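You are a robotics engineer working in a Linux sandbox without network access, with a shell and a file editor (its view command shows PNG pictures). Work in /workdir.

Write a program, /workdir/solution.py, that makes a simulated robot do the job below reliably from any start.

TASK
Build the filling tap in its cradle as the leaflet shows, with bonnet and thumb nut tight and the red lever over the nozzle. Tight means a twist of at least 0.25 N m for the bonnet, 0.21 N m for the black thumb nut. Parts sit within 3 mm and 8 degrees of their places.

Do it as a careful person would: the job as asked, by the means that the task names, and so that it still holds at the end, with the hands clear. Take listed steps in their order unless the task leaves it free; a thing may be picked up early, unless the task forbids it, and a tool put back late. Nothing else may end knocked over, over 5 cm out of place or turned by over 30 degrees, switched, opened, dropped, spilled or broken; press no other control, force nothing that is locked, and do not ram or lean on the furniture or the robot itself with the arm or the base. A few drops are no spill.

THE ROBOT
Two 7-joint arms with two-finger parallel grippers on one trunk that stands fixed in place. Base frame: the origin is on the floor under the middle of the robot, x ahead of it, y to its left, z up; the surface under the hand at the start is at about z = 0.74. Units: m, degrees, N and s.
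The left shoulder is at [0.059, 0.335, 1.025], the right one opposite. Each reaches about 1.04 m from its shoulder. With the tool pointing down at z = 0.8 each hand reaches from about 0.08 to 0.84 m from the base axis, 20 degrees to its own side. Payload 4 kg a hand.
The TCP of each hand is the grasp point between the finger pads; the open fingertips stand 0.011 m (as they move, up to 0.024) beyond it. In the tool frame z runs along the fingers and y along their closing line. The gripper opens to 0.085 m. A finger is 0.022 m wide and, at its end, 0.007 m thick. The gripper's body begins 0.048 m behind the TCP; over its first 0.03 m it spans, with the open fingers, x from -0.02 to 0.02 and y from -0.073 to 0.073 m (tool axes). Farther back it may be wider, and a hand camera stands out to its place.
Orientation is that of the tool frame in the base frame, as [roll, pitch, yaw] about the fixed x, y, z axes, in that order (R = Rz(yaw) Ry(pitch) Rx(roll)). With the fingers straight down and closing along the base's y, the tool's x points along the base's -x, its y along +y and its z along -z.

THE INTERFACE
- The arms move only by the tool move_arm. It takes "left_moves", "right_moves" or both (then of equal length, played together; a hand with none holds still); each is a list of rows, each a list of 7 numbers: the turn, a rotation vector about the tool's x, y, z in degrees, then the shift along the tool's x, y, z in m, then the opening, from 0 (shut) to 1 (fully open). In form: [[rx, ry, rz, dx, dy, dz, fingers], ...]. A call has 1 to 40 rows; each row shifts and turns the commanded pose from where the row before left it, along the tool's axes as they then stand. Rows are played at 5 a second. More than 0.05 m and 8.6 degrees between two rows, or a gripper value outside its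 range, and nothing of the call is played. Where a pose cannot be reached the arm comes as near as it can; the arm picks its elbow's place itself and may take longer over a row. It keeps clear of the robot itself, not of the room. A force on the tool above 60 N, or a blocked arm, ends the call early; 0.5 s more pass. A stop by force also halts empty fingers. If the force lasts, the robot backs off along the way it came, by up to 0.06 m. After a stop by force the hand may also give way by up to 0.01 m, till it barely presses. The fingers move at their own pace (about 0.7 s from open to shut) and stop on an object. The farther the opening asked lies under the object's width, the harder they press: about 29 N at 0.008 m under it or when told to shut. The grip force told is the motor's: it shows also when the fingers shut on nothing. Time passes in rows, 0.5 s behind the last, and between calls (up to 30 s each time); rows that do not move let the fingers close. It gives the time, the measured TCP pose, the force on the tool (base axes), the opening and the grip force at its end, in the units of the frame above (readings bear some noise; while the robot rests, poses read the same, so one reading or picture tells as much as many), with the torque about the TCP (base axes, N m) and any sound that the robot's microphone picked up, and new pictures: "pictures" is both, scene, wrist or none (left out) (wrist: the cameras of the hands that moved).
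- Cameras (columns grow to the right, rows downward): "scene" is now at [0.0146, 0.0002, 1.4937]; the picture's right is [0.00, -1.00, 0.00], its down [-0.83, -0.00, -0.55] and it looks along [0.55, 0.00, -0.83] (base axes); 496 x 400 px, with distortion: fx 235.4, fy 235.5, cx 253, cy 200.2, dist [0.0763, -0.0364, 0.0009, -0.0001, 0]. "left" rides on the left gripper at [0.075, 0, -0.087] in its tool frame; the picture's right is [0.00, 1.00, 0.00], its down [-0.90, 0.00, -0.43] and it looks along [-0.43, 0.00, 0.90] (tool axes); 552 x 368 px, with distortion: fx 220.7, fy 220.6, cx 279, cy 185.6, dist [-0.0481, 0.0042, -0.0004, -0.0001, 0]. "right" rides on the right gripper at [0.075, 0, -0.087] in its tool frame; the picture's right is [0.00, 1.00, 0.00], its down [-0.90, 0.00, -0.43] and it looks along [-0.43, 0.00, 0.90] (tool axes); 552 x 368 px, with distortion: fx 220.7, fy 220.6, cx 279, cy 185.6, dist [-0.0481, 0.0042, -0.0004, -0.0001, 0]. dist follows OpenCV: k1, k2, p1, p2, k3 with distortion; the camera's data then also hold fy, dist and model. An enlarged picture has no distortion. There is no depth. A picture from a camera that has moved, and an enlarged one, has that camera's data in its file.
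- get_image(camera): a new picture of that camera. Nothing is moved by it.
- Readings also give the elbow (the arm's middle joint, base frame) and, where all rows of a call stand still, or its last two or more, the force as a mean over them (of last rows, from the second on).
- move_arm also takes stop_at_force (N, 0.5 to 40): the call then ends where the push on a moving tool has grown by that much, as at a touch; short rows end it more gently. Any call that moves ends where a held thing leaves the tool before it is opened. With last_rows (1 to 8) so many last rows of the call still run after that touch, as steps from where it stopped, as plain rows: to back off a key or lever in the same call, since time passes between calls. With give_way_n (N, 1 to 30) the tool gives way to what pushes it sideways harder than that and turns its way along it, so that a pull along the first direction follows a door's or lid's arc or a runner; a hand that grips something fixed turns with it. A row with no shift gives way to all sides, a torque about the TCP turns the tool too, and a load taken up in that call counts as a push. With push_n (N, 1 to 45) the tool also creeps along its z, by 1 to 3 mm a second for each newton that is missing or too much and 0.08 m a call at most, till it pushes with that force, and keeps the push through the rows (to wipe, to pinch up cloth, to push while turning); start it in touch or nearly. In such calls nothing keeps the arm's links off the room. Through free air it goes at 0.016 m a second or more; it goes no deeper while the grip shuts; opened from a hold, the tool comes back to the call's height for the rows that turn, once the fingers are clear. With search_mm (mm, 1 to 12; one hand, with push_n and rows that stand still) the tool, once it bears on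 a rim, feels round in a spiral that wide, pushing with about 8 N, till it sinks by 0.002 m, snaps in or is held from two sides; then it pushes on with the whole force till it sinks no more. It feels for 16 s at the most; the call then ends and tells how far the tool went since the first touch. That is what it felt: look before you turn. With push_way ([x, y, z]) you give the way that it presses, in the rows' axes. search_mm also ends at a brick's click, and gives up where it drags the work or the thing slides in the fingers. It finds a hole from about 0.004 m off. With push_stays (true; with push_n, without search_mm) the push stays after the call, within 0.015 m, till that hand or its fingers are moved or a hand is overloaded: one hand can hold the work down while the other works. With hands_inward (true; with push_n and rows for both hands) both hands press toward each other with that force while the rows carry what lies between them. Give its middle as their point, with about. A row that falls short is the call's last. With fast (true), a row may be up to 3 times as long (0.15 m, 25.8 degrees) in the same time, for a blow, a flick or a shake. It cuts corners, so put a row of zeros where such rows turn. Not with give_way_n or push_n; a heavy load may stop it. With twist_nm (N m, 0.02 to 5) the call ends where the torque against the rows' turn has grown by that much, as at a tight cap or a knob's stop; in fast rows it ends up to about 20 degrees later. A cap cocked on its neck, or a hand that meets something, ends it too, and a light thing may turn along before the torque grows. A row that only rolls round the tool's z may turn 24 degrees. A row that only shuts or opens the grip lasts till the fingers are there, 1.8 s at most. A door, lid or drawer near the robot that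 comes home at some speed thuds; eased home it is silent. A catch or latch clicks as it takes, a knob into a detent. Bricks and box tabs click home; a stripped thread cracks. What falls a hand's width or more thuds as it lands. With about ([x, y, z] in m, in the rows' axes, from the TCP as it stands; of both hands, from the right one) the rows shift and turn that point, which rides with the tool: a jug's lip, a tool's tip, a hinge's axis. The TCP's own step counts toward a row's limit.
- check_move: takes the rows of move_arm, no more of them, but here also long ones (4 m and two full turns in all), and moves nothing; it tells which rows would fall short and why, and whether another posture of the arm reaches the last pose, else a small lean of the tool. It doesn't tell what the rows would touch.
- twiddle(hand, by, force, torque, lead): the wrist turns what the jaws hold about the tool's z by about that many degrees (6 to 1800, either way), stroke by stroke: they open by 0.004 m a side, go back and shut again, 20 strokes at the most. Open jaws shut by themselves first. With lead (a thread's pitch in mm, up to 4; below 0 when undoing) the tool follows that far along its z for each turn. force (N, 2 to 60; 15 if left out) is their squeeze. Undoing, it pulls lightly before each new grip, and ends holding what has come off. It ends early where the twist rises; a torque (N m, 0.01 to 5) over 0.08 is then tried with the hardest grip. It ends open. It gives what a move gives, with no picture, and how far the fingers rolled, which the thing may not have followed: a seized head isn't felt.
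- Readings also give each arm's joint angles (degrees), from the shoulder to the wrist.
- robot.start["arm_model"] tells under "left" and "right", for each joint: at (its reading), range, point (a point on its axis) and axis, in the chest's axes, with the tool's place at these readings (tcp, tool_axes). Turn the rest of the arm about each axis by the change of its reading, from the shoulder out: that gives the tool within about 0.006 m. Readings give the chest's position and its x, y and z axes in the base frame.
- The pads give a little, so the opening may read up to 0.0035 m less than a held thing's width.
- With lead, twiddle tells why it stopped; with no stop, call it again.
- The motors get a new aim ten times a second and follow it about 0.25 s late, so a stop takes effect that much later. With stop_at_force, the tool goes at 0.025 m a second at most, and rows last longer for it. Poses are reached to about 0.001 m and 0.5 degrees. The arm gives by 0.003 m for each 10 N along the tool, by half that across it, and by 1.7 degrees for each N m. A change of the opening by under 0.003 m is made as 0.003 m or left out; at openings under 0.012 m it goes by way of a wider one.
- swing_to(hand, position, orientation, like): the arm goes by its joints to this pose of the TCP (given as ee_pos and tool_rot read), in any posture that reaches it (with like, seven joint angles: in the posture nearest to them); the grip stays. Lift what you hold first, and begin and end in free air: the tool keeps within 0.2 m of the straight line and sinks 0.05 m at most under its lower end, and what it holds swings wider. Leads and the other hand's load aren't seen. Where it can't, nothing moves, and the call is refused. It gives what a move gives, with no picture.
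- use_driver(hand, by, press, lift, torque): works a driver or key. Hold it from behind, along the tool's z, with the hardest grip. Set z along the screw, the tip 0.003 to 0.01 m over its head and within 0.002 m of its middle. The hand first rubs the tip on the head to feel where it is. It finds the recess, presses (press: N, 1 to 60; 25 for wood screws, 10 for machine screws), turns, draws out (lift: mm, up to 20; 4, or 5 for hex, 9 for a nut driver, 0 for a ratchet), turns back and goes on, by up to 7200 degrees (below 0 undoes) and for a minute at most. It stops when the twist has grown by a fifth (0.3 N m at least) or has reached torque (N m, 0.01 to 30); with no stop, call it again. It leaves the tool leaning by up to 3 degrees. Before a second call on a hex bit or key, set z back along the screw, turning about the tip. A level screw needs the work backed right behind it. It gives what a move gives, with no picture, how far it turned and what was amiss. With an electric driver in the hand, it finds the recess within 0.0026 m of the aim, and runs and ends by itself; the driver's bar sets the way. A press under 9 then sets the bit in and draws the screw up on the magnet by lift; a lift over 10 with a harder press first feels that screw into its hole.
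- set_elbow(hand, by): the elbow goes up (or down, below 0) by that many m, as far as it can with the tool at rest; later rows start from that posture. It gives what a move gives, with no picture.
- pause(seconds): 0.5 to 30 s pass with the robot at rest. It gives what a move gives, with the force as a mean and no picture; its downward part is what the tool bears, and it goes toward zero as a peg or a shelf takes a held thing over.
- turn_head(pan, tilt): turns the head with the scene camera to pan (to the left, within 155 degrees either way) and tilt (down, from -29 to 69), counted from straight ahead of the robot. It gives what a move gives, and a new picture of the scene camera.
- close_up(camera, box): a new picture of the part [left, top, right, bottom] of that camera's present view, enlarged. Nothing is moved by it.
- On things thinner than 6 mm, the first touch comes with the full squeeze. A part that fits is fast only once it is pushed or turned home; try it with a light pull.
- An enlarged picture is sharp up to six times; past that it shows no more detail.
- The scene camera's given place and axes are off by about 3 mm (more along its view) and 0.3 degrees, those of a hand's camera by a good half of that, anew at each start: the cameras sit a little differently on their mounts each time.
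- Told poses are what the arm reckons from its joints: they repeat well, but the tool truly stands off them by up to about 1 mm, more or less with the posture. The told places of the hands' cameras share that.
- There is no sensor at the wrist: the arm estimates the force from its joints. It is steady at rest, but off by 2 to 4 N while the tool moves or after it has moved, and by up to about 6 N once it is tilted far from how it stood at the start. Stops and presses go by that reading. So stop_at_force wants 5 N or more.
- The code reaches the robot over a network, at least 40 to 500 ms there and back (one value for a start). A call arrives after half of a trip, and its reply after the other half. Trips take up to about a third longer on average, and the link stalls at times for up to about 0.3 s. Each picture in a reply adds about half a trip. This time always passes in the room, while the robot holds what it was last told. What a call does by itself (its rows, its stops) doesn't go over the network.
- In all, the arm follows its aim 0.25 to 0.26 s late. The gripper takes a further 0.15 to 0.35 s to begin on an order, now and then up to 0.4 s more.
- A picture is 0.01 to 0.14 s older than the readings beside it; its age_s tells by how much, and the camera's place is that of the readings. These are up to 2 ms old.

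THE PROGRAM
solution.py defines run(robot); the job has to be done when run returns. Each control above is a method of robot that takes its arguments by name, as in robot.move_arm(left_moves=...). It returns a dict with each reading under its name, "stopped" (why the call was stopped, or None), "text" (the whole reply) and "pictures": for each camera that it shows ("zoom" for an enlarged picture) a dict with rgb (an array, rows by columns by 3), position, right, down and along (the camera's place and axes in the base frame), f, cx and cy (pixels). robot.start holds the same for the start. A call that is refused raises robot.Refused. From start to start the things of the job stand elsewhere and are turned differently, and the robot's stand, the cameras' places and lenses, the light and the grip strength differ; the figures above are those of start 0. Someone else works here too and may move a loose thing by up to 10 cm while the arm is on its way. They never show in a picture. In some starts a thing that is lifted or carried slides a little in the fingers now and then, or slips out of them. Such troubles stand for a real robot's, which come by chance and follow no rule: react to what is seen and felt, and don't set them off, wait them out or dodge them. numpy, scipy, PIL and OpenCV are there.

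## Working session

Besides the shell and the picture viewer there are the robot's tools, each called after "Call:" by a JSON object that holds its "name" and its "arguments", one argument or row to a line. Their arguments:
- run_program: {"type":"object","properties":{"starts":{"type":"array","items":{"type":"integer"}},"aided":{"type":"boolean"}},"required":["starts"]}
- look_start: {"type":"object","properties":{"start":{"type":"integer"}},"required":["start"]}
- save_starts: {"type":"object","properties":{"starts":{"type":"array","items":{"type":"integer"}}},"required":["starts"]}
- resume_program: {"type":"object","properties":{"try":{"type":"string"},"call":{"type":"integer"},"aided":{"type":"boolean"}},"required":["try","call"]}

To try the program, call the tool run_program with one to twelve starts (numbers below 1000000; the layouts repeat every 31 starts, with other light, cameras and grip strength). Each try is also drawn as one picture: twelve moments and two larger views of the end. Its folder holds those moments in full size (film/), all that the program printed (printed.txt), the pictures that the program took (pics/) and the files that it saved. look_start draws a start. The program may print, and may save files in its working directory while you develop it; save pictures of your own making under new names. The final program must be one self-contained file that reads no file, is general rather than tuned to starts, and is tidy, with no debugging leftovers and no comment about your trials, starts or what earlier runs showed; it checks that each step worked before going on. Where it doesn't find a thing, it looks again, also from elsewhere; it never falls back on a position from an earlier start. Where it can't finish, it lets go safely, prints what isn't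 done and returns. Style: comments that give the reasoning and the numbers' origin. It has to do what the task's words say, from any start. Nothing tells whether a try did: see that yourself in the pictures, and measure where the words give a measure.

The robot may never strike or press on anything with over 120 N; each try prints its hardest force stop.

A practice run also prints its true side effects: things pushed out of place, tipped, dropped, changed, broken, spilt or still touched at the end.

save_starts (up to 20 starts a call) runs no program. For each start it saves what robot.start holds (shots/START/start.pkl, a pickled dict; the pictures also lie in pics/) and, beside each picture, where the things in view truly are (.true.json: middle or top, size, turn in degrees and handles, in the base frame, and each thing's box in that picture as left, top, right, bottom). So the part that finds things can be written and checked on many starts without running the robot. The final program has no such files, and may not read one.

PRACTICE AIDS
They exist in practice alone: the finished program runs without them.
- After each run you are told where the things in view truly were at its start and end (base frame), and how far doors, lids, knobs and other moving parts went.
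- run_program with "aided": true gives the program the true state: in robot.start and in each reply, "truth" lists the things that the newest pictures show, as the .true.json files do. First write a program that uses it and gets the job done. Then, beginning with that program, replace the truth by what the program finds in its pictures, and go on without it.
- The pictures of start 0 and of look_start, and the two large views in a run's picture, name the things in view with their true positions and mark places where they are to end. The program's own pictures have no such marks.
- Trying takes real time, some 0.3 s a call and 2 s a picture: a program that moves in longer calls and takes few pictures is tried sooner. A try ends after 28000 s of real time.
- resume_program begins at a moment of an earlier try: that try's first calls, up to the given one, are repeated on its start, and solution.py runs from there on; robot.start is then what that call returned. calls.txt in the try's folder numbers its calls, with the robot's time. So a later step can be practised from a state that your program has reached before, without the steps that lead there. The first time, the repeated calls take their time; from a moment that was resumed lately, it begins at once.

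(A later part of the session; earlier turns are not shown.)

```bash
cd /workdir && cat src/3_parts.py src/4_arm.py
```

```text
# ---------------------------------------------------------------------------- the parts

DOWN = pose(roll=180)       # a hand with the fingers straight down and its camera on the +x side
PAD = 11.                   # half the width of a finger
ALL_ROUND = np.arange(0, 360, 15)
LEANS = np.array([0, 3, 6, 10, 14, 18, 22, 26, -3, -6, -10, -14, -18, -22])


def fingertip(gap):
    """How far the fingertips stand beyond the TCP. They swing on links 57 mm long, which gives
    the told 11 mm when open and 24 mm when shut."""
    return np.sqrt(57.05 ** 2 - (gap / 2 - 5) ** 2) - 32.8


def grips(point, width, spins, leans):
    """Poses of a hand that holds something upright, for every spin about z and every lean about
    the closing line. The fingertips come down to the point and no lower; the more they lean, the
    nearer their low corner is to it, so that the pads still cover a flat part."""
    spin, lean = grid(spins, leans).T
    aside = np.clip(.3 * lean, -10, 10)
    rise = (PAD - abs(aside)) * abs(np.sin(np.radians(lean)))
    return (pose(yaw=spin) @ pose(point[0], point[1], point[2] + rise) @ DOWN
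            @ pose(pitch=lean) @ pose(aside, 0, -fingertip(width)))


def ring(outside, bore, height, colour, chamfer=0.):
    edges = [circle(radius, z) for radius in (outside, bore + chamfer) for z in (0, height)]
    if chamfer:
        edges += [circle(bore, chamfer), circle(bore, height - chamfer)]
    return Shape(edges, [barrel(outside, 0, height)], [tube(outside, 0, height, bore)],
                 colour, [circle((outside + bore) / 2, .8 * height)])


def seat_shape():
    """It stands on its rim, with its axis along x and its middle at the origin."""
    upright = pose(pitch=90)
    tread = barrel(16, -1.8, 1.8)
    return Shape([circle(radius, z, upright) for radius in (15.3, 9.8) for z in (-2.55, 2.55)],
                 [np.c_[carry(upright, tread[:, :3]), carry(upright, tread[:, 3:])]],
                 [placed(tube(15.4, -2.55, 2.55, 9.8), upright)], "blue", [circle(13, 0, upright)])


def stem_top():
    """The stem's end from the shoulder up, with the ball's middle as the origin: a square 8 mm
    across, then the thread."""
    return ([circle(6.05, 60), circle(3, 80.8), rectangle((-4, 4), (-4, 4), 60, 1)],
            [barrel(4.1, 68, 79.8)], [tube(6.05, 0, 60), tube(4.1, 0, 79.8), block((-4, 4), (-4, 4), (60, 67))])


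def stem_shape():
    """The ball is bored and flattened along x, and stands on a spigot."""
    edges, faces, solids = stem_top()
    ball = sphere(17.1)
    return Shape(edges + [circle(9.7, side, pose(pitch=90)) for side in (-13.5, 13.5)],
                 faces + [ball[abs(ball[:, 0]) < 13.5], barrel(6.05, 16, 60), barrel(4.8, -20.2, -17)],
                 solids + [lambda points: np.maximum(norm(points, axis=-1) - 17.1, abs(points[..., 0]) - 13.5),
                           tube(4.8, -20.2, 0)],
                 "steel", [circle(7, 3), stroke((0, 0, 60), (0, 0, 80), step=3)])


def bonnet_shape():
    """A round flange under a hexagon whose flats face along x."""
    corners = carry(pose(yaw=np.arange(30, 400, 60)), np.array([[25.45, 0, 0]]))[:, 0]
    walls = [block((10.55, 22.05), (-12.7, 12.7), (0, 25), yaw) for yaw in range(0, 360, 60)]
    return Shape([circle(30.05, 7.2), circle(10.55, 25), circle(6.45, 17),
                  stroke(*corners + [0, 0, 7.2]), stroke(*corners + [0, 0, 25])],
                 [], walls + [tube(30, 0, 7.2, 6.45), tube(20, 0, 17, 6.45)], "steel", [circle(17, 25)])


def lever_shape():
    """The square hole is at the origin and the red sleeve along +x."""
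    return Shape([rectangle((-11.9, 12), (-11, 11), 8), rectangle((-4.3, 4.3), (-4.3, 4.3), 8, 1),
                  rectangle((40.3, 121), (-8.1, 8.1), 8.5, 4),
                  stroke((12, 8, 6), (40, 8, 6)), stroke((12, -8, 6), (40, -8, 6))],
                 [], [block((-12, 12), (-11, 11), (0, 7.9)), block((12, 121), (-8, 8), (0, 5.9))],
                 "red", [stroke((45, 0, 8), (118, 0, 8), step=4)])


@dataclass(eq=False)
class Part:
    """A part and how it is handled. Its frame has z up as it stands in the finished tap."""
    name: str
    shape: Shape
    home: np.ndarray        # its place in the finished tap, in the casting's frame
    width: float            # the fingers' gap when they hold it
    hold: tuple             # the point that the fingertips come down to
    drop: float = 0.        # how far above its home it is let go, for want of room for the fingers
    straddle: float = 14.   # the gap at which the fingertips can press on its top
    foot: float = 0.        # how far its lowest point lies under its origin
    period: float = 0.      # the turn about z after which it looks the same, 0 if it is round
    spins: tuple = tuple(ALL_ROUND)
    rack: tuple = (np.inf, np.inf)      # where the board has a raised rest for it
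    lead: float = 0.        # its thread's pitch
    tight: float = 0.       # the twist that it needs, in N m
    where: np.ndarray = None    # its pose as last seen; None while it is lost or in a hand
    last: np.ndarray = None     # the point where it was last known to be
    built: bool = False

    def __post_init__(self):
        self.grips = grips(self.hold, self.width, self.spins, LEANS)
        self.top = self.shape.points[:, 2].max()

    def points(self, where):
        return carry(where, self.shape.points)

    def lose(self):
        self.last, self.where = self.where[:3, 3], None

    def turns(self):
        """The turns about z that make no difference to it."""
        return pose(yaw=np.arange(0, 360, self.period or 15))

    def stances(self):
        """The ways it may stand upright on a floor at z = 0. Near enough for a search: half a
        step moves no edge by more than about 4 mm."""
        step = min(np.degrees(8 / norm(self.shape.points[:, :2], axis=1).max()), 22.5)
        return pose(z=self.foot, yaw=span(0, self.period, step)[:-1] if self.period else [0])


def make_parts():
    """The parts in the leaflet's order."""
    nut = Shape([circle(14.25, 13), circle(4.3, 13)], [], [tube(14.2, 0, 13, 4.3)], "black", [circle(9, 13)])
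    return [
        # A seat is let go with the fingertips just over the rim; a third of it is in its slot by then.
        *[Part("blue seat ring", seat_shape(), pose(side * 16.55, 0, 27), 5.2, (0, 0, 5), drop=26.3,
               straddle=0, foot=16, period=180, spins=(90, 270)) for side in (-1, 1)],
        # Held by its square, the stem lines up with the pads, and so its bore with the pipe.
        Part("ball stem", stem_shape(), pose(z=25.2), 8, (0, 0, 61),
             straddle=0, foot=20.2, period=180, spins=(0, 90, 180, 270)),
        # The soft gasket only stays round when it is held by its wall. The inner finger's links
        # would then meet the stem's end 21 mm before the gasket is down.
        Part("red gasket", ring(30.05, 24.05, 4, "red"), pose(z=46.5), 8.4, (0, 26, .5), drop=21.5,
             straddle=42, rack=(-189.5, 75)),
        Part("bonnet", bonnet_shape(), pose(z=50.3), 44.1, (0, 0, 13), drop=5.7,
             straddle=26, period=60, spins=tuple(range(30, 360, 60)), lead=2, tight=.25),
        Part("yellow packing", ring(9.85, 6.6, 10, "yellow", .8), pose(z=67.3), 19.7, (0, 0, 3), drop=6),
        Part("brown collar", ring(12.75, 6.55, 7, "brown", .8), pose(z=77), 25.5, (0, 0, 1.2), drop=.5),
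        # 2 degrees off the nozzle's line, away from the stop pin, which it would only just clear.
        Part("red lever", lever_shape(), pose(z=85.2, yaw=2), 22, (0, 0, 1.2),
             period=360, spins=(0, 180), rack=(102.5, -100)),
        Part("washer", ring(10.85, 4.45, 3, "steel"), pose(z=92.7), 21.7, (0, 0, .3), drop=4, rack=(40.5, -100)),
        Part("black thumb nut", nut, pose(z=95.5), 30, (0, 0, 3), drop=8.2, lead=1.25, tight=.21)]


RIM = 57.4          # the height of the bowl's rim
STEM_TOP = 106.     # the height of the stem's end, once it is in
BOARD = ((-254.5, 285.5), (-150, 130))
TABLE, RACK = -10., 8.      # the heights of the table and of the rests on the board


def casting_shape():
    """The bowl's rim gives the casting's place; the two hexagons on its pipe and the outer walls
    of the two slots for the seats give its heading."""
    edges = [circle(34.65, RIM), circle(31.95, RIM)]
    for side in (-1, 1):
        section = [(-17.2, 37.1), (0, 47), (17.2, 37.1)]
        edges += [stroke((side * 38, y, z), (side * 60, y, z)) for y, z in section]
        edges += [stroke(*[(side * x, y, z) for y, z in section]) for x in (38, 60)]
        edges += [stroke((side * 19.9, -16, 46), (side * 19.9, 16, 46))]
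    return Shape(edges, [], [tube(34.6, 0, RIM, 32)])


CASTING = casting_shape()
STEM_END = Shape(*stem_top())

BOARD_EDGE = Shape([rectangle(*BOARD, 0, step=6)], [], [block(*BOARD, (TABLE, -1))])


def leaflet(points):
    """It leans back from just behind the board."""
    x, y, z = np.moveaxis(points, -1, 0)
    return np.maximum((152 + .45 * z - y) / 1.1, abs(x - 40) - 220)


# What stands fixed, in the site's frame.
BOWL = bounded(tube(34.6, 0, RIM, 30.5), (0, 0), 35)
FIXTURES = [
    bounded(union([block((side * 33, end), (-14, 14), (0, 41)) for side, end in ((-1, -83), (1, 116))]     # pipe
                  + [block((side * 33, side * 60), (-17, 17), (0, 37)) for side in (-1, 1)]               # hexagons
                  + [block((side * 37, side * 59), (-28, 28), (0, 32)) for side in (-1, 1)]), (16, 0), 101),  # cradle
    bounded(tube(3, 0, 92.7, at=(54, -12.3)), (54, -12.3), 3),                                 # stop pin
    bounded(union([block((-197 + side * 14, -197 + side * 17.5), (-36, 6), (0, 32)) for side in (-1, 1)]
                  + [block((-214, -180), (-15 + side * 17, -15 + side * 21), (0, 32)) for side in (-1, 1)]),
            (-197, -15), 28),                                                                  # stem's holder
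    bounded(union([block((x - 8, x + 8), (-114.5, -73.5), (0, 14)) for x in (-209.5, -154.5)]),
            (-182, -94), 45),                                                                  # seats' racks
    bounded(union([block((-225, -154), (y - 2.5, y + 2.5), (0, RACK - .5)) for y in (56, 94)]),
            (-189.5, 75), 45),                                                                 # gasket's rails
    leaflet]


# ---------------------------------------------------------------------------- the arms

SPARE_REACH = 6.        # an arm stretched further than this short of straight moves badly
SPARE_ANGLE = 15.       # nearer to the end of a joint's range, the elbow swings out instead
STILL = [0.] * 6


def hand_boxes(gap):
    """The hand as boxes (x, y and z ranges in the tool frame), the two pads first."""
    tip, inner = fingertip(gap), gap / 2
    fingers = [((-PAD, PAD), (inner, inner + 7), (tip - 38, tip)),           # pad
               ((-14, 14), (inner + 5, inner + 13), (tip - 30, tip - 9)),    # its backing
               ((-18, 18), (inner + 5, inner + 21), (tip - 40, tip - 24)),   # joint
               ((-20, 20), (inner + 1, min(inner + 42, 73)), (-48, tip - 40))]   # links
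    boxes = [(xs, (side * ys[0], side * ys[1]), zs) for xs, ys, zs in fingers for side in (1, -1)]
    return boxes + [((-20, 20), (-73, 73), (-78, -48)),       # body, as told
                    ((-56, 56), (-46, 46), (-200, -78)),      # wrist
                    ((56, 97), (-17, 17), (-112, -76))]       # camera


def hand_points(gap):
    """Points all over the outside of the hand, closer together toward the fingertips."""
    points = []
    for ranges in hand_boxes(gap):
        low, high = np.sort(ranges).T
        step = 4 if high[2] > -10 else 10
        cloud = grid(*[span(a, b, step) for a, b in zip(low, high)])
        points.append(cloud[((cloud == low) | (cloud == high)).any(1)])
    return np.vstack(points)


class Arm:
    """One arm with its hand and camera."""

    def __init__(self, robot, side):
        self.robot, self.side = robot, side
        start = robot.start
        self.read(start)
        self.opening = self.gap
        model = start["arm_model"][side]
        joints = 1000 * np.array(model["point"])
        self.shoulder = (np.array(start["chest axes"]).T @ [*joints[0, :2], joints[1, 2]]
                         + 1000 * np.array(start["chest position"]))
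        self.upper = norm(joints[3] - joints[1])
        self.fore = norm(joints[5] - joints[3])
        self.hand = norm(1000 * np.array(model["tcp"]) - joints[5])
        self.reach = self.upper + self.fore - SPARE_REACH
        self.mirror = np.sign(model["axis"][0][2])    # the two arms count their joints oppositely
        self.lens = start["pictures"][side]
        self.mount = inv(self.pose) @ camera_pose(self.lens)
        self.camera_error = np.zeros(3)               # true less told place, in the tool's axes
        self.limits = np.array(model["range"])[:, 1] - SPARE_ANGLE
        self.casting = None     # the casting's pose by this arm's own reckoning
        self.load = None        # the part in the fingers
        self.held = None        # and its pose in the tool's frame

    def read(self, reply):
        def value(name):
            return np.array(reply[f"{self.side}_{name}"], float)
        roll, pitch, yaw = value("tool_rot")
        self.pose = pose(*1000 * value("ee_pos"), yaw, pitch, roll)
        self.aim = self.pose        # the pose that the next rows will start from
        self.gap = 1000 * float(value("finger_gap"))
        self.force = value("force")
        self.twist = float(value("moment")[2])
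        self.joints = value("joint angles")
        self.stopped = reply["stopped"]

    # Reach and posture

    def stretch(self, poses):
        """From the shoulder to the wrist."""
        return poses[..., :3, 3] - self.hand * poses[..., :3, 2] - self.shoulder

    def posture(self, poses):
        """The seven joint angles for these poses with the elbow straight above the arm's line."""
        line = self.stretch(poses)
        length = np.minimum(norm(line, axis=-1), self.upper + self.fore - 1)
        upper, fore = self.upper, self.fore
        lift = np.degrees(np.arctan2(line[..., 2], norm(line[..., :2], axis=-1))
                          + np.arccos((upper ** 2 + length ** 2 - fore ** 2) / (2 * upper * length)))
        bend = np.degrees(np.arccos((length ** 2 - upper ** 2 - fore ** 2) / (2 * upper * fore)))
        wrist = inv(pose(yaw=bearing(line), pitch=90 - lift + bend)) @ poses
        return np.stack([self.mirror * bearing(line), 90 - lift, 0 * lift, bend,
                         -self.mirror * bearing(wrist[..., :3, 2]), tilt_of(wrist),
                         self.mirror * bearing(wrist[..., 2, :3])], -1)

    def strain(self, poses):
        """How awkward these poses are: leaning, a rolled wrist and a stretched arm all count."""
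        length, joints = norm(self.stretch(poses), axis=-1), self.posture(poses)
        cost = (180 - tilt_of(poses)) / 3 + (joints[..., 6] / 70) ** 2 + np.maximum(length - self.reach + 30, 0) / 10
        return np.where((length <= self.reach) & (abs(joints) < self.limits).all(-1), cost, np.inf)

    def roll(self, at):
        """How far the hand's camera is turned from outward, as the wrist's last joint has it."""
        return self.mirror * self.posture(at)[6]

    def outward(self, point):
        """The bearing of a point from the shoulder. The wrist's roll is in the middle of its
        range when the hand's camera is on that side."""
        return float(bearing(point - self.shoulder))

    def within_reach(self, goal):
        """The pose, leaned outward as little as needed: that brings the wrist nearer."""
        axis = unit(np.cross(goal[:3, 3] - self.shoulder, [0, 0, 1]))
        for _ in range(120):
            if norm(self.stretch(goal)) <= self.reach:
                break
            goal = turned(goal, .5 * axis)
        return goal

    def line(self, start, end, step=40.):
        """Poses from start to end, a row apart. The turn is split into a heading and a lean, and
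        the heading goes the way round that the wrist's range allows."""
        def split(at):
            axis = np.cross([0, 0, -1], at[:3, 2])
            lean = unit(axis) * (180 - tilt_of(at))
            roll = self.roll(at) + self.outward(at[:3, 3])
            return np.r_[at[:3, 3], roll + wrap(yaw_of(turned(at, -lean)) - roll), lean]
        first, last = split(start), split(end)
        change = last - first
        count = int(max(norm(change[:3]) / step, (abs(change[3]) + norm(change[4:])) / 8)) + 1
        return [self.within_reach(turned(pose(*values[:4]) @ DOWN, values[4:]))
                for values in np.linspace(first, last, count + 1)[1:]]

    # Moving

    def play(self, rows, **options):
        """Plays rows of turn and shift. True if nothing stopped them."""
        rows = [[*map(float, row[:3]), *(float(v) / 1000 for v in row[3:]),
                 float(np.clip(self.opening / 85, 0, 1))] for row in rows]
        for first in range(0, len(rows), 40):
            self.read(self.robot.move_arm(**{f"{self.side}_moves": rows[first:first + 40]}, **options))
            if self.stopped:
                return False
        return True

    def follow(self, path, **options):
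        """Goes through these poses. The hand comes to rest some 0.5 mm off its aim, another way
        each time, so only a third of that is made good in the next move; more would hunt."""
        rows = []
        for start, end in zip([self.aim] + path, path):
            turn, shift = difference(start, end)
            parts = int(max(norm(turn) / 8.5, norm(shift) / 49)) + 1    # the limits of a row
            for part in range(parts):
                done = Rotation.from_rotvec(turn * part / parts, degrees=True)
                rows.append([*turn / parts, *done.inv().apply(shift / parts)])
        arrived = self.play(rows + [STILL], **options)    # the still row lets the arm catch up
        turn, shift = difference(path[-1], self.pose)
        if arrived and norm(shift) < 1.6 and norm(turn) < 1:
            self.aim = path[-1] @ turned(pose(*shift / 3), turn / 3)
        return arrived

    def move(self, goal, step=40., **options):
        return self.follow(self.line(self.aim, goal, step), **options)

    def feel(self, goal, force=10.):
        """Goes gently down toward a pose, and gives the height that is left where it meets something.
        The force reading wanders, so a stop only counts when a second try gets no further."""
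        for _ in range(4):
            before = self.pose[2, 3]
            arrived = self.move(goal, step=5, stop_at_force=force)
            left = self.pose[2, 3] - goal[2, 3]
            if arrived and left > 1.6:      # it bears on something, too lightly for a stop: ease off
                self.aim = goal
                self.follow([raised(goal, left)])
            if arrived or left < 1.2 or before - self.pose[2, 3] < 1.5:
                break
        return left

    def push(self, rows, force, **options):
        """Plays rows while the hand presses straight down."""
        return self.play(rows, push_n=force, push_way=(-self.pose[2, :3]).tolist(), **options)

    def set_fingers(self, gap):
        self.opening = gap
        self.follow([self.aim])

    def swing(self, goal):
        """Goes through free air by the joints, and ends with the elbow up."""
        self.read(self.robot.swing_to(
            hand=self.side, position=(goal[:3, 3] / 1000).tolist(), like=self.posture(goal).tolist(),
            orientation=Rotation.from_matrix(goal[:3, :3]).as_euler("xyz", degrees=True).tolist()))

    # Seeing

    def screens(self, at):
        """What the hand itself puts in its camera's way, in a given pose."""
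        fingers = placed(union([block(*ranges) for ranges in hand_boxes(self.gap)[:8]]), at)
        return [fingers, placed(self.load.shape.solid, at @ self.held)] if self.load else [fingers]

    def look(self, points, margin, solids=()):
        """An enlarged picture of these points; the solids may stand in the way."""
        picture = close_up(self.robot, self.side, self.lens, self.pose @ self.mount, points, margin)
        return View(picture, self.pose[:3, :3] @ self.camera_error, self.screens(self.pose) + list(solids))
```

```bash
cd /workdir && cat src/5_job.py
```

```text
# ---------------------------------------------------------------------------- the job

TABLE_GUESS = 740.      # as told; each hand feels for the true height
SAFE = 120.             # whatever travels stays this far above the board: over the stem and the nut
SPARE_GAP = 8.          # the fingers come down 4 mm clear of a part on each side
SEEN = .33              # the score from which a fit counts; mere clutter stays under about 0.25
STROKE = 240            # a whole number of the hexagon's flats, and well inside the wrist's range


def best(found):
    """Of pairs of pose and score, the one with the highest score."""
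    return max(found, key=lambda entry: entry[1])


class Job:
    def __init__(self, robot):
        self.robot = robot
        self.arms = [Arm(robot, side) for side in ("left", "right")]
        self.active = None      # the arm that is out over the board; the other one is parked
        self.parts = make_parts()
        self.stem, self.lever = self.parts[2], self.parts[7]
        self.site = None
        self.lens = None        # the scene camera's data, as the head stands
        self.scene_error = np.zeros(3)

    # The room as it is known

    def on_site(self, x, y, z=0.):
        return (self.site @ [x, y, z, 1])[:3]

    def loose(self):
        return [part for part in self.parts if not part.built and all(part is not arm.load for arm in self.arms)]

    @staticmethod
    def bodies(parts, but=None):
        return [bounded(placed(part.shape.solid, part.where), part.where[:2, 3], part.shape.radius)
                for part in parts if part.where is not None and part is not but]

    def round_tap(self, but=None):
        """The solids that stand round the tap, which a hand at work on it has to miss."""
        return [placed(solid, self.site) for solid in FIXTURES] + self.bodies(self.loose(), but)

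    def solids(self, but=None):
        return [placed(solid, self.site) for solid in FIXTURES + [BOWL]] + self.bodies(self.parts, but)

    def floor(self, points, part):
        """The height in the site's frame of what a part would rest on at these points."""
        flat = carry(inv(self.site), points)[:, :2]
        low, high = np.transpose(BOARD)
        on_board = ((low - 5 < flat) & (flat < high + 5)).all(1)      # it may overhang, and be seen 5 mm off
        return np.where(norm(flat - part.rack, axis=1) < 15, RACK, np.where(on_board, 0., TABLE))

    def clearance(self, hand, cloud, solids):
        """How near a hand comes to things when it is lowered straight into this pose."""
        points = carry(hand, cloud)
        points = np.vstack([points + [0, 0, rise] for rise in range(0, 100, 12)])
        low = points[:, 2] < self.site[2, 3] + SAFE
        low[:len(cloud)] = True
        return union(solids)(points[low]).min()

    def plan(self, stages, gap, arms=None):
        """Chooses among ways to do something. Each stage gives the hand's poses, as a table with a
        cell for each way, and the solids to keep clear of. Gives the arm and its pose at each stage."""
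        cloud = hand_points(gap)
        tables = np.broadcast_arrays(*[poses for poses, _ in stages])
        ways = []
        for arm in arms or self.arms:
            costs = sum(arm.strain(poses) for poses, _ in stages) + 4 * (arm is not self.active)
            ways += [(costs[cell], arm, cell) for cell in zip(*np.nonzero(np.isfinite(costs)))]
        known, least, choice = {}, np.inf, None
        for cost, arm, cell in sorted(ways, key=lambda way: way[0]):
            for table, (_, solids) in zip(tables, stages):
                if solids and cost < least:
                    key = table[cell].tobytes()
                    if key not in known:
                        known[key] = self.clearance(table[cell], cloud, solids)
                    # Under 2 mm is within the errors of sight and arm; over 10 mm is ample.
                    cost += np.inf if known[key] < 2 else 1.5 * max(10 - known[key], 0)
            if cost < least:
                least, choice = cost, (arm, [table[cell] for table in tables])
        if choice is None:
            raise Trouble("no hand can get at it")
        return choice

    # Getting about

    def overhead(self, arm, at):
        """The pose, raised till the fingers and their load are at the safe height."""
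        points = grid((-PAD, PAD), (-30, 30), [fingertip(0)])
        if arm.load:
            points = np.vstack([points, arm.load.points(arm.held)])
        return raised(at, max(self.site[2, 3] + SAFE - carry(at, points)[:, 2].min(), 0))

    def go_over(self, arm, goal):
        """Straight up to the safe height, then across to above the goal."""
        top = arm.within_reach(self.overhead(arm, arm.aim))
        path = arm.line(arm.aim, top, step=15) + [top] if top[2, 3] > arm.aim[2, 3] + 2 else []
        if not arm.follow(path + arm.line(top, self.overhead(arm, goal))):
            raise Trouble(f"the {arm.side} arm {arm.stopped}")

    def hover(self, arm, point, roll):
        """Takes the empty hand over a point, with its camera turned this far from outward."""
        self.go_over(arm, pose(*point, arm.outward(point) + roll) @ DOWN @ pose(x=-15))

    @staticmethod
    def parked(arm):
        """High and to the side: out of the other arm's way and of the head's view of the board."""
        side = np.sign(arm.shoulder[1])
        return pose(340, side * 420, 1030, side * 15) @ DOWN

    def use(self, arm):
        """Makes this arm the one that works; with None, both are parked."""
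        if self.active not in (None, arm):
            self.go_over(self.active, self.parked(self.active))
        self.active = arm
        if arm and arm.casting is None:
            self.calibrate(arm)

    def nearest(self, point):
        return min(self.arms, key=lambda arm: norm(point - arm.shoulder))

    # Finding things

    def scene(self, point, radius):
        picture = close_up(self.robot, "scene", self.lens, camera_pose(self.lens), point, radius)
        return View(picture, self.scene_error)

    def find_board(self):
        """The green board gives the site but for a half turn, which the casting on it settles."""
        size, middle = np.ptp(BOARD, axis=1), np.mean(BOARD, axis=1)
        level = TABLE_GUESS - TABLE
        for pan, tilt in (0, 48), (25, 48), (-25, 48), (0, 30), (0, 65), (55, 48), (-55, 48):
            self.lens = self.robot.turn_head(pan=pan, tilt=tilt)["pictures"]["scene"]
            view = View(self.lens)
            mask = cv2.morphologyEx(view.mask("green").astype(np.uint8), cv2.MORPH_OPEN, np.ones((3, 3)))
            for outline in cv2.findContours(mask, cv2.RETR_EXTERNAL, cv2.CHAIN_APPROX_NONE)[0]:
                points = view.on_level(outline[:, 0], level)[:, :2].astype(np.float32)
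                centre, sides, yaw = cv2.minAreaRect(points)
                if abs(np.sort(sides)[::-1] / size - 1).max() > .2:
                    continue
                whole, inner = self.scene([*centre, level], 250), self.scene([*centre, level], 100)
                rough = pose(*centre, level, yaw + 90 * (sides[0] < sides[1])) @ pose(*-middle)
                board, _ = fit([whole], BOARD_EDGE, rough, (20, 20, 0, 4, 0, 0))
                casting, score = best(fit([inner], CASTING, site, (6, 6, 0, 0, 0, 0))
                                      for site in (board, board @ pose(*2 * middle, yaw=180)))
                if score > SEEN:
                    self.site = casting
                    return
        raise Trouble("the board with the casting is not to be seen")

    def calibrate(self, arm):
        """Finds the casting as this arm reckons, and how its camera really sits. The camera's error
        turns with the hand while the casting stays put, so looks from three sides part the two.
        A touch on the rim then parts the camera's error along its view from the board's height."""
        arm.opening, looks = 60., []
        for roll in 100, 0, -100:
            self.hover(arm, self.on_site(0, 0, RIM), roll)
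            view = arm.look(carry(self.site, CASTING.points), 10, self.bodies(self.parts))
            where, score = fit([view], CASTING, self.site, (11, 11, 10, 2.5, 0, 0))
            if score < SEEN:
                raise Trouble(f"the {arm.side} hand's camera does not show the casting")
            looks.append((where, arm.pose))
        yaw = yaw_of(sum(where for where, _ in looks))

        def solve(level):
            factors = np.vstack([np.c_[np.eye(3, 2), -hand[:3, :3]] for _, hand in looks])
            seen = np.concatenate([where[:3, 3] - [0, 0, level] for where, _ in looks])
            result = np.linalg.lstsq(factors, seen, rcond=None)[0]
            return pose(*result[:2], level, yaw), result[2:]

        casting, _ = solve(self.site[2, 3])
        # At a gap of 60 mm the pads come down on the rim at both sides.
        _, (touch,) = self.plan([(casting @ grips((0, 0, RIM), 60, ALL_ROUND, LEANS), self.round_tap())], 60, [arm])
        self.go_over(arm, touch)
        rise = arm.feel(raised(touch, -20)) - 20
        if abs(rise) > 17:
            raise Trouble("the casting's rim is not to be felt where it was seen")
        arm.casting, arm.camera_error = solve(casting[2, 3] + rise)
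        if sum(other.casting is not None for other in self.arms) == 1:
            self.align_scene(arm.casting[:3, 3] - self.site[:3, 3])

    def align_scene(self, error):
        """All that the head's camera has shown is off by as much as the casting was."""
        self.scene_error = error
        self.site = pose(*error) @ self.site
        for part in self.parts:
            if part.where is not None:
                part.where = pose(*error) @ part.where

    def sightings(self, view, part):
        """The places where a picture seems to show a part, with their scores."""
        others = union(self.bodies(self.parts) + [placed(solid, self.site) for solid in (BOWL, leaflet)])

        def allowed(points, rest):
            floor = rest[2, 3] - part.foot - self.site[2, 3]
            return (abs(self.floor(points, part) - floor) < 1) & (others(points + [0, 0, 2]) > 5)

        rests = np.vstack([self.site @ pose(z=floor) @ part.stances() for floor in (TABLE, 0, RACK)])
        tried = []
        for guess in scan(view, part.shape, rests, allowed):
            if len(tried) < 8 and sum(norm(guess[:3, 3] - other) < 8 for other in tried) < 3:
                tried.append(guess[:3, 3])
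                where, score = fit([view], part.shape, guess, (3, 3, 0, 12 * bool(part.period), 0, 0))
                if view.shown(part.shape, where) > .5 and view.coloured(part.shape, where) > .4:
                    yield where, score
                    if score > .6:      # nothing else scores as high
                        return

    def search(self, views):
        """Looks through pictures for the parts that are lost. The bright and big ones go first, so
        that a hole or a shadow in them is not taken for a small grey one."""
        own_screens = [view.screens for view in views]
        lost = [part for part in self.loose() if part.where is None]
        for part in sorted(lost, key=lambda part: (part.shape.colour in ("steel", "black"), -part.shape.radius)):
            found = [(None, SEEN + .05)]
            for view, screens in zip(views, own_screens):
                view.screens = screens + self.solids()
                found += self.sightings(view, part)
            part.where, _ = best(found)

    def look_round(self, point):
        arm = self.nearest(point)
        self.use(arm)
        self.hover(arm, np.r_[point[:2], self.site[2, 3] + 190], 0)
        self.search([arm.look(point, 130)])

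    def survey(self, needed):
        """Finds lost parts: where they were last, then with the head's camera on the board and round
        it, then with a hand's camera all over, first behind the casting, where the head cannot see."""
        def lost():
            return [part for part in needed if part.where is None]

        for part in lost():
            if part.last is not None:
                self.look_round(part.last)
        for places, radius in ([(-170, -10), (15, -10), (200, -10)], 150), \
                ([(-350, -60), (-120, -240), (160, -240), (380, -60)], 170):
            if lost():
                self.use(None)
                self.search([self.scene(self.on_site(*place), radius) for place in places])
        for place in (0, 80), (-170, 30), (190, 30), (0, -100), (-300, -80), (330, -80), (-130, -230), (160, -230):
            if lost():
                self.look_round(self.on_site(*place))

    def two_looks(self, arm, part, where, rolls):
        """Pictures of a part from two sides, which also tell its height."""
        points, views = part.points(where), []
        for roll in rolls:
            self.hover(arm, points.mean(0), np.clip(roll, -130, 130))
            views.append(arm.look(points, 14, self.solids(but=part)))
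        return views

    def inspect(self, arm, part, take):
        """Takes a close look at a part, and makes sure of its neighbours too: someone may have moved
        things since they were seen."""
        roll = arm.roll(take)
        views = self.two_looks(arm, part, part.where, (roll - np.copysign(75, roll), roll))
        # The polished ball looks much alike from all sides, so every heading gets a try.
        guesses = part.where @ pose(yaw=np.arange(0, 180, 22.5) if part is self.stem else [0])
        turn = 12 * bool(part.period)
        where, _ = best(fit(views, part.shape, guess, (8, 8, 0, turn, 0, 0)) for guess in guesses)
        where, score = refit(views, part.shape, where, (1, 1, 0, turn / 2, 0, 0), (4, 4, 10, turn / 2, 12, 12))
        part.where = where
        if score < SEEN:
            part.lose()
            raise Trouble("it is not where it was seen before")
        wide = arm.look(where[:3, 3], 120)
        for other in self.loose():
            if other is not part and other.where is not None:
                wide.screens = arm.screens(arm.pose) + self.solids(but=other)
                if wide.shown(other.shape, other.where) > .7:
                    other.where, score = fit([wide], other.shape, other.where, (7, 7, 0, 12 * bool(other.period), 0, 0))
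                    if score < SEEN - .05:
                        other.lose()
        wide.screens = arm.screens(arm.pose)
        self.search([wide])

    # Taking and placing

    def entry(self, part):
        """The height of a part's origin when it hangs 4 mm over its way into the tap."""
        return (STEM_TOP if self.stem.built else RIM) + part.foot + 4

    def plan_carry(self, part, goals):
        """The arm, its pose when it takes the part, and the one among the goals that suits."""
        takes = (part.where @ part.grips)[:, None]
        places = self.site @ goals[None] @ part.grips[:, None]
        rise = max(self.entry(part) - goals[0, 2, 3], 0)
        arm, (take, place, _, _) = self.plan([(takes, self.solids(but=part)), (places, self.round_tap(but=part)),
                                              (raised(takes, 25), []), (raised(places, rise), [])],
                                             part.width + SPARE_GAP)
        return arm, take, inv(self.site) @ place @ inv(take) @ part.where

    def fetch(self, part, goals):
        """Picks a part up to take it to one of the goals, which are in the site's frame."""
        arm, take, _ = self.plan_carry(part, goals)
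        self.use(arm)
        arm.opening = part.width + SPARE_GAP
        self.inspect(arm, part, take)
        arm, take, goal = self.plan_carry(part, goals)
        self.use(arm)
        self.reach_down(arm, take, part.width + SPARE_GAP)
        self.grasp(arm, part.width)
        # The closing pads centre the part and square it up; along them it stays where it lay.
        arm.load, arm.held = part, inv(take) @ part.where
        arm.held[[0, 2], 3] = (inv(arm.pose) @ part.where)[[0, 2], 3]
        part.lose()
        return arm, goal

    def reach_down(self, arm, goal, gap):
        arm.opening = gap
        self.go_over(arm, goal)
        if arm.feel(goal) > 2.5:
            raise Trouble("the fingers met something on their way down")

    @staticmethod
    def grasp(arm, width):
        arm.set_fingers(0)
        if not width - 3.5 < arm.gap < width + 2:      # the pads give by up to 3.5 mm
            found = arm.gap
            arm.set_fingers(max(found, width) + SPARE_GAP)
            raise Trouble(f"the fingers closed to {found:.0f} mm, not to {width:.0f} mm")

    @staticmethod
    def release(arm):
        """Opens by about 5 mm only, which leaves the gasket's inner finger clear of the stem."""
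        arm.set_fingers(max(arm.load.width + 5, 13.5))
        arm.load = None

    @staticmethod
    def check_hold(arm):
        """Measures how the part sits in the fingers: it may have slid or swung between the pads."""
        part = arm.load
        if arm.gap < part.width - 3.5:
            raise Trouble("it slipped out of the fingers")
        guess = arm.pose @ arm.held
        view = arm.look(part.points(guess), 10)
        view.screens = view.screens[:1]
        where, score = refit([view], part.shape, guess, (2.5, 1.2, 0, 0, 0, 0), (7, 1.5, 7, 2, 15, 2),
                             arm.pose @ pose(z=fingertip(part.width) - 4))
        if score < SEEN - .05:
            raise Trouble("it cannot be made out in the fingers")
        arm.held = inv(arm.pose) @ where

    def sight(self, arm, goal):
        """Measures the held part and its place from one pose of the hand, so that the errors of arm
        and camera cancel. Gives the hand's poses just over the way in and at the goal."""
        part = arm.load
        spot = arm.casting @ pose(z=STEM_TOP - 7 if self.stem.built else RIM)
        above = self.overhead(arm, arm.casting @ goal @ inv(arm.held))
        # The hand stands aside so that its load does not hide the spot from the camera.
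        for aside in (-25, 0), (-45, 0), (-15, 32), (-60, 0):
            hand = arm.within_reach(pose(*pose(yaw=yaw_of(above))[:2, :2] @ aside) @ above)
            rays = View.rays(carry(spot, grid((-6, 6), (-6, 6), (-7, 7))), (hand @ arm.mount)[:3, 3])
            if union(arm.screens(hand))(rays).min() > 0:
                break
        self.go_over(arm, hand)
        self.check_hold(arm)

        top = bottom = arm.casting
        if part.home[2, 3] < RIM:
            view = arm.look(carry(arm.casting, CASTING.points), 5, self.bodies(self.parts))
            where, score = fit([view], CASTING, arm.casting, (2, 2, 0, 1.5, 0, 0))
            top = bottom = where if score > SEEN else arm.casting
        if self.stem.built:
            upright = arm.casting @ self.stem.home
            view = arm.look(carry(upright, STEM_END.points), 10, self.bodies(self.parts, but=self.stem))
            where, score = fit([view], STEM_END, upright, (5, 5, 0, 10, 0, 0))
            if score > SEEN:
                top = pose(*where[:2, 3] - upright[:2, 3]) @ arm.casting
            if part.home[2, 3] > RIM:
                bottom = top
        return raised(top @ goal, self.entry(part) - goal[2, 3]) @ inv(arm.held), bottom @ goal @ inv(arm.held)

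    def insert(self, arm, goal):
        """Lowers the held part into the tap. Where it catches, a steady push with a wiggle slides
        it over a chamfer; where that fails, the hand feels round for the hole."""
        for _ in range(3):
            above, down = self.sight(arm, goal)
            self.go_over(arm, above)
            arm.feel(above)
            wiggle = [[*turn * arm.pose[2, :3], 0, 0, 0] for turn in (0, 0, 0, 2, 2, -2, -2, -2, -2, 2, 2, 0)]
            for rows, options in (None, {}), (wiggle, {}), (wiggle, {}), ([STILL] * 3, {"search_mm": 3}):
                if rows:
                    arm.push(rows, 10, **options)
                    down[:2, 3] = arm.pose[:2, 3]
                if arm.feel(down) < 1.5:
                    return
        raise Trouble("it does not go in")

    def look_at_tap(self, arm, part):
        """Where a part that was let go sits now, in the casting's frame."""
        home, roll = arm.casting @ part.home, arm.roll(arm.pose)
        views = self.two_looks(arm, part, home, (roll, roll - np.copysign(100, roll)))
        turn = 30 if part.period == 60 else min(part.period, 10)
        where, score = refit(views, part.shape, home, (1.5, 1.5, 2, turn, 2, 2), (4, 4, 12, turn, 12, 12))
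        return inv(arm.casting) @ where, score

    def put_in(self, part):
        arm, goal = self.fetch(part, raised(part.home, part.drop) @ part.turns())
        self.insert(arm, goal)
        if part.lead and 180 - tilt_of(arm.pose) < 3.5:
            self.stroke(arm, arm.roll(arm.pose) + 140)
        self.release(arm)
        part.built, part.where = True, arm.casting @ part.home
        sits, score = self.look_at_tap(arm, part)
        part.where = arm.casting @ sits

    # Screwing

    @staticmethod
    def stroke(arm, angle):
        """Turns what the fingers hold clockwise under a light push. True if it turned freely."""
        count = int(angle / 12) + 1
        return arm.push([[0, 0, angle / count, 0, 0, 0]] * count + [STILL], 6, twist_nm=.2)

    def screw(self, part):
        arm = self.nearest(self.site[:3, 3])
        self.use(arm)
        hands = pose(*part.where[:3, 3], yaw_of(part.where)) @ grips((0, 0, part.top - 9.5), part.width, part.spins, [0])
        rolls = wrap(yaw_of(hands) - arm.outward(part.where[:3, 3]))
        start = arm.within_reach(hands[abs(rolls - STROKE / 2 + 10).argmin()])
        self.reach_down(arm, start, part.width + 10)
        for _ in range(int((part.drop / part.lead + 3) * 360 / STROKE)):
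            self.grasp(arm, part.width)
            if not self.stroke(arm, STROKE):
                break
            arm.set_fingers(part.width + 10)
            arm.play([[0, 0, -24, 0, 0, 0]] * (STROKE // 24))
            start = raised(start, -part.lead * STROKE / 360)
            arm.move(start)
        else:
            raise Trouble("it turns on and on without getting tight")
        for _ in range(12):
            loaded = arm.twist
            arm.set_fingers(part.width + 5)
            if abs(loaded - arm.twist) > 1.5 * part.tight:
                self.look_at_tap(arm, part)
                return
            arm.set_fingers(0)
            arm.play([[0, 0, 2, 0, 0, 0]] * 4 + [STILL] * 2, twist_nm=2 * part.tight)
        raise Trouble("it does not get tight")

    def line_up(self, part, point, width, yaw):
        """Turns the stem to a heading by closing the fingers on its square or on the lever."""
        hands = pose(z=part.home[2, 3], yaw=yaw) @ grips(point, width, part.spins, LEANS)
        arm, (hand,) = self.plan([(self.site @ hands, self.round_tap())], width + 12)
        self.use(arm)
        self.reach_down(arm, arm.casting @ inv(self.site) @ hand, width + 12)
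        self.grasp(arm, width)
        arm.set_fingers(width + 12)
        return arm

    def recover(self):
        arm = self.active
        if arm and arm.load:
            if arm.gap > arm.load.width - 3.5:
                raise SystemExit
            arm.load = None

    def build(self, part):
        for _ in range(5):
            try:
                self.survey([part])
                if part.where is None:
                    raise Trouble("it is not to be seen")
                if part is self.lever:
                    self.line_up(self.stem, self.stem.hold, self.stem.width, 2)
                if not part.built:
                    self.put_in(part)
                if part.lead:
                    self.screw(part)
                return
            except Trouble as trouble:
                print(f"The {part.name}: {trouble}.")
                self.recover()
        raise Trouble(f"the {part.name} is not in")

    def work(self):
        for arm in self.arms:
            arm.swing(self.parked(arm))
        self.find_board()
        self.survey(self.parts)
        for part in self.parts:
            self.build(part)
        arm = self.line_up(self.lever, (80, 0, 1.5), 16.2, 1.8)
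        self.look_at_tap(arm, self.lever)
        self.use(None)


def run(robot):
    Job(robot).work()
```

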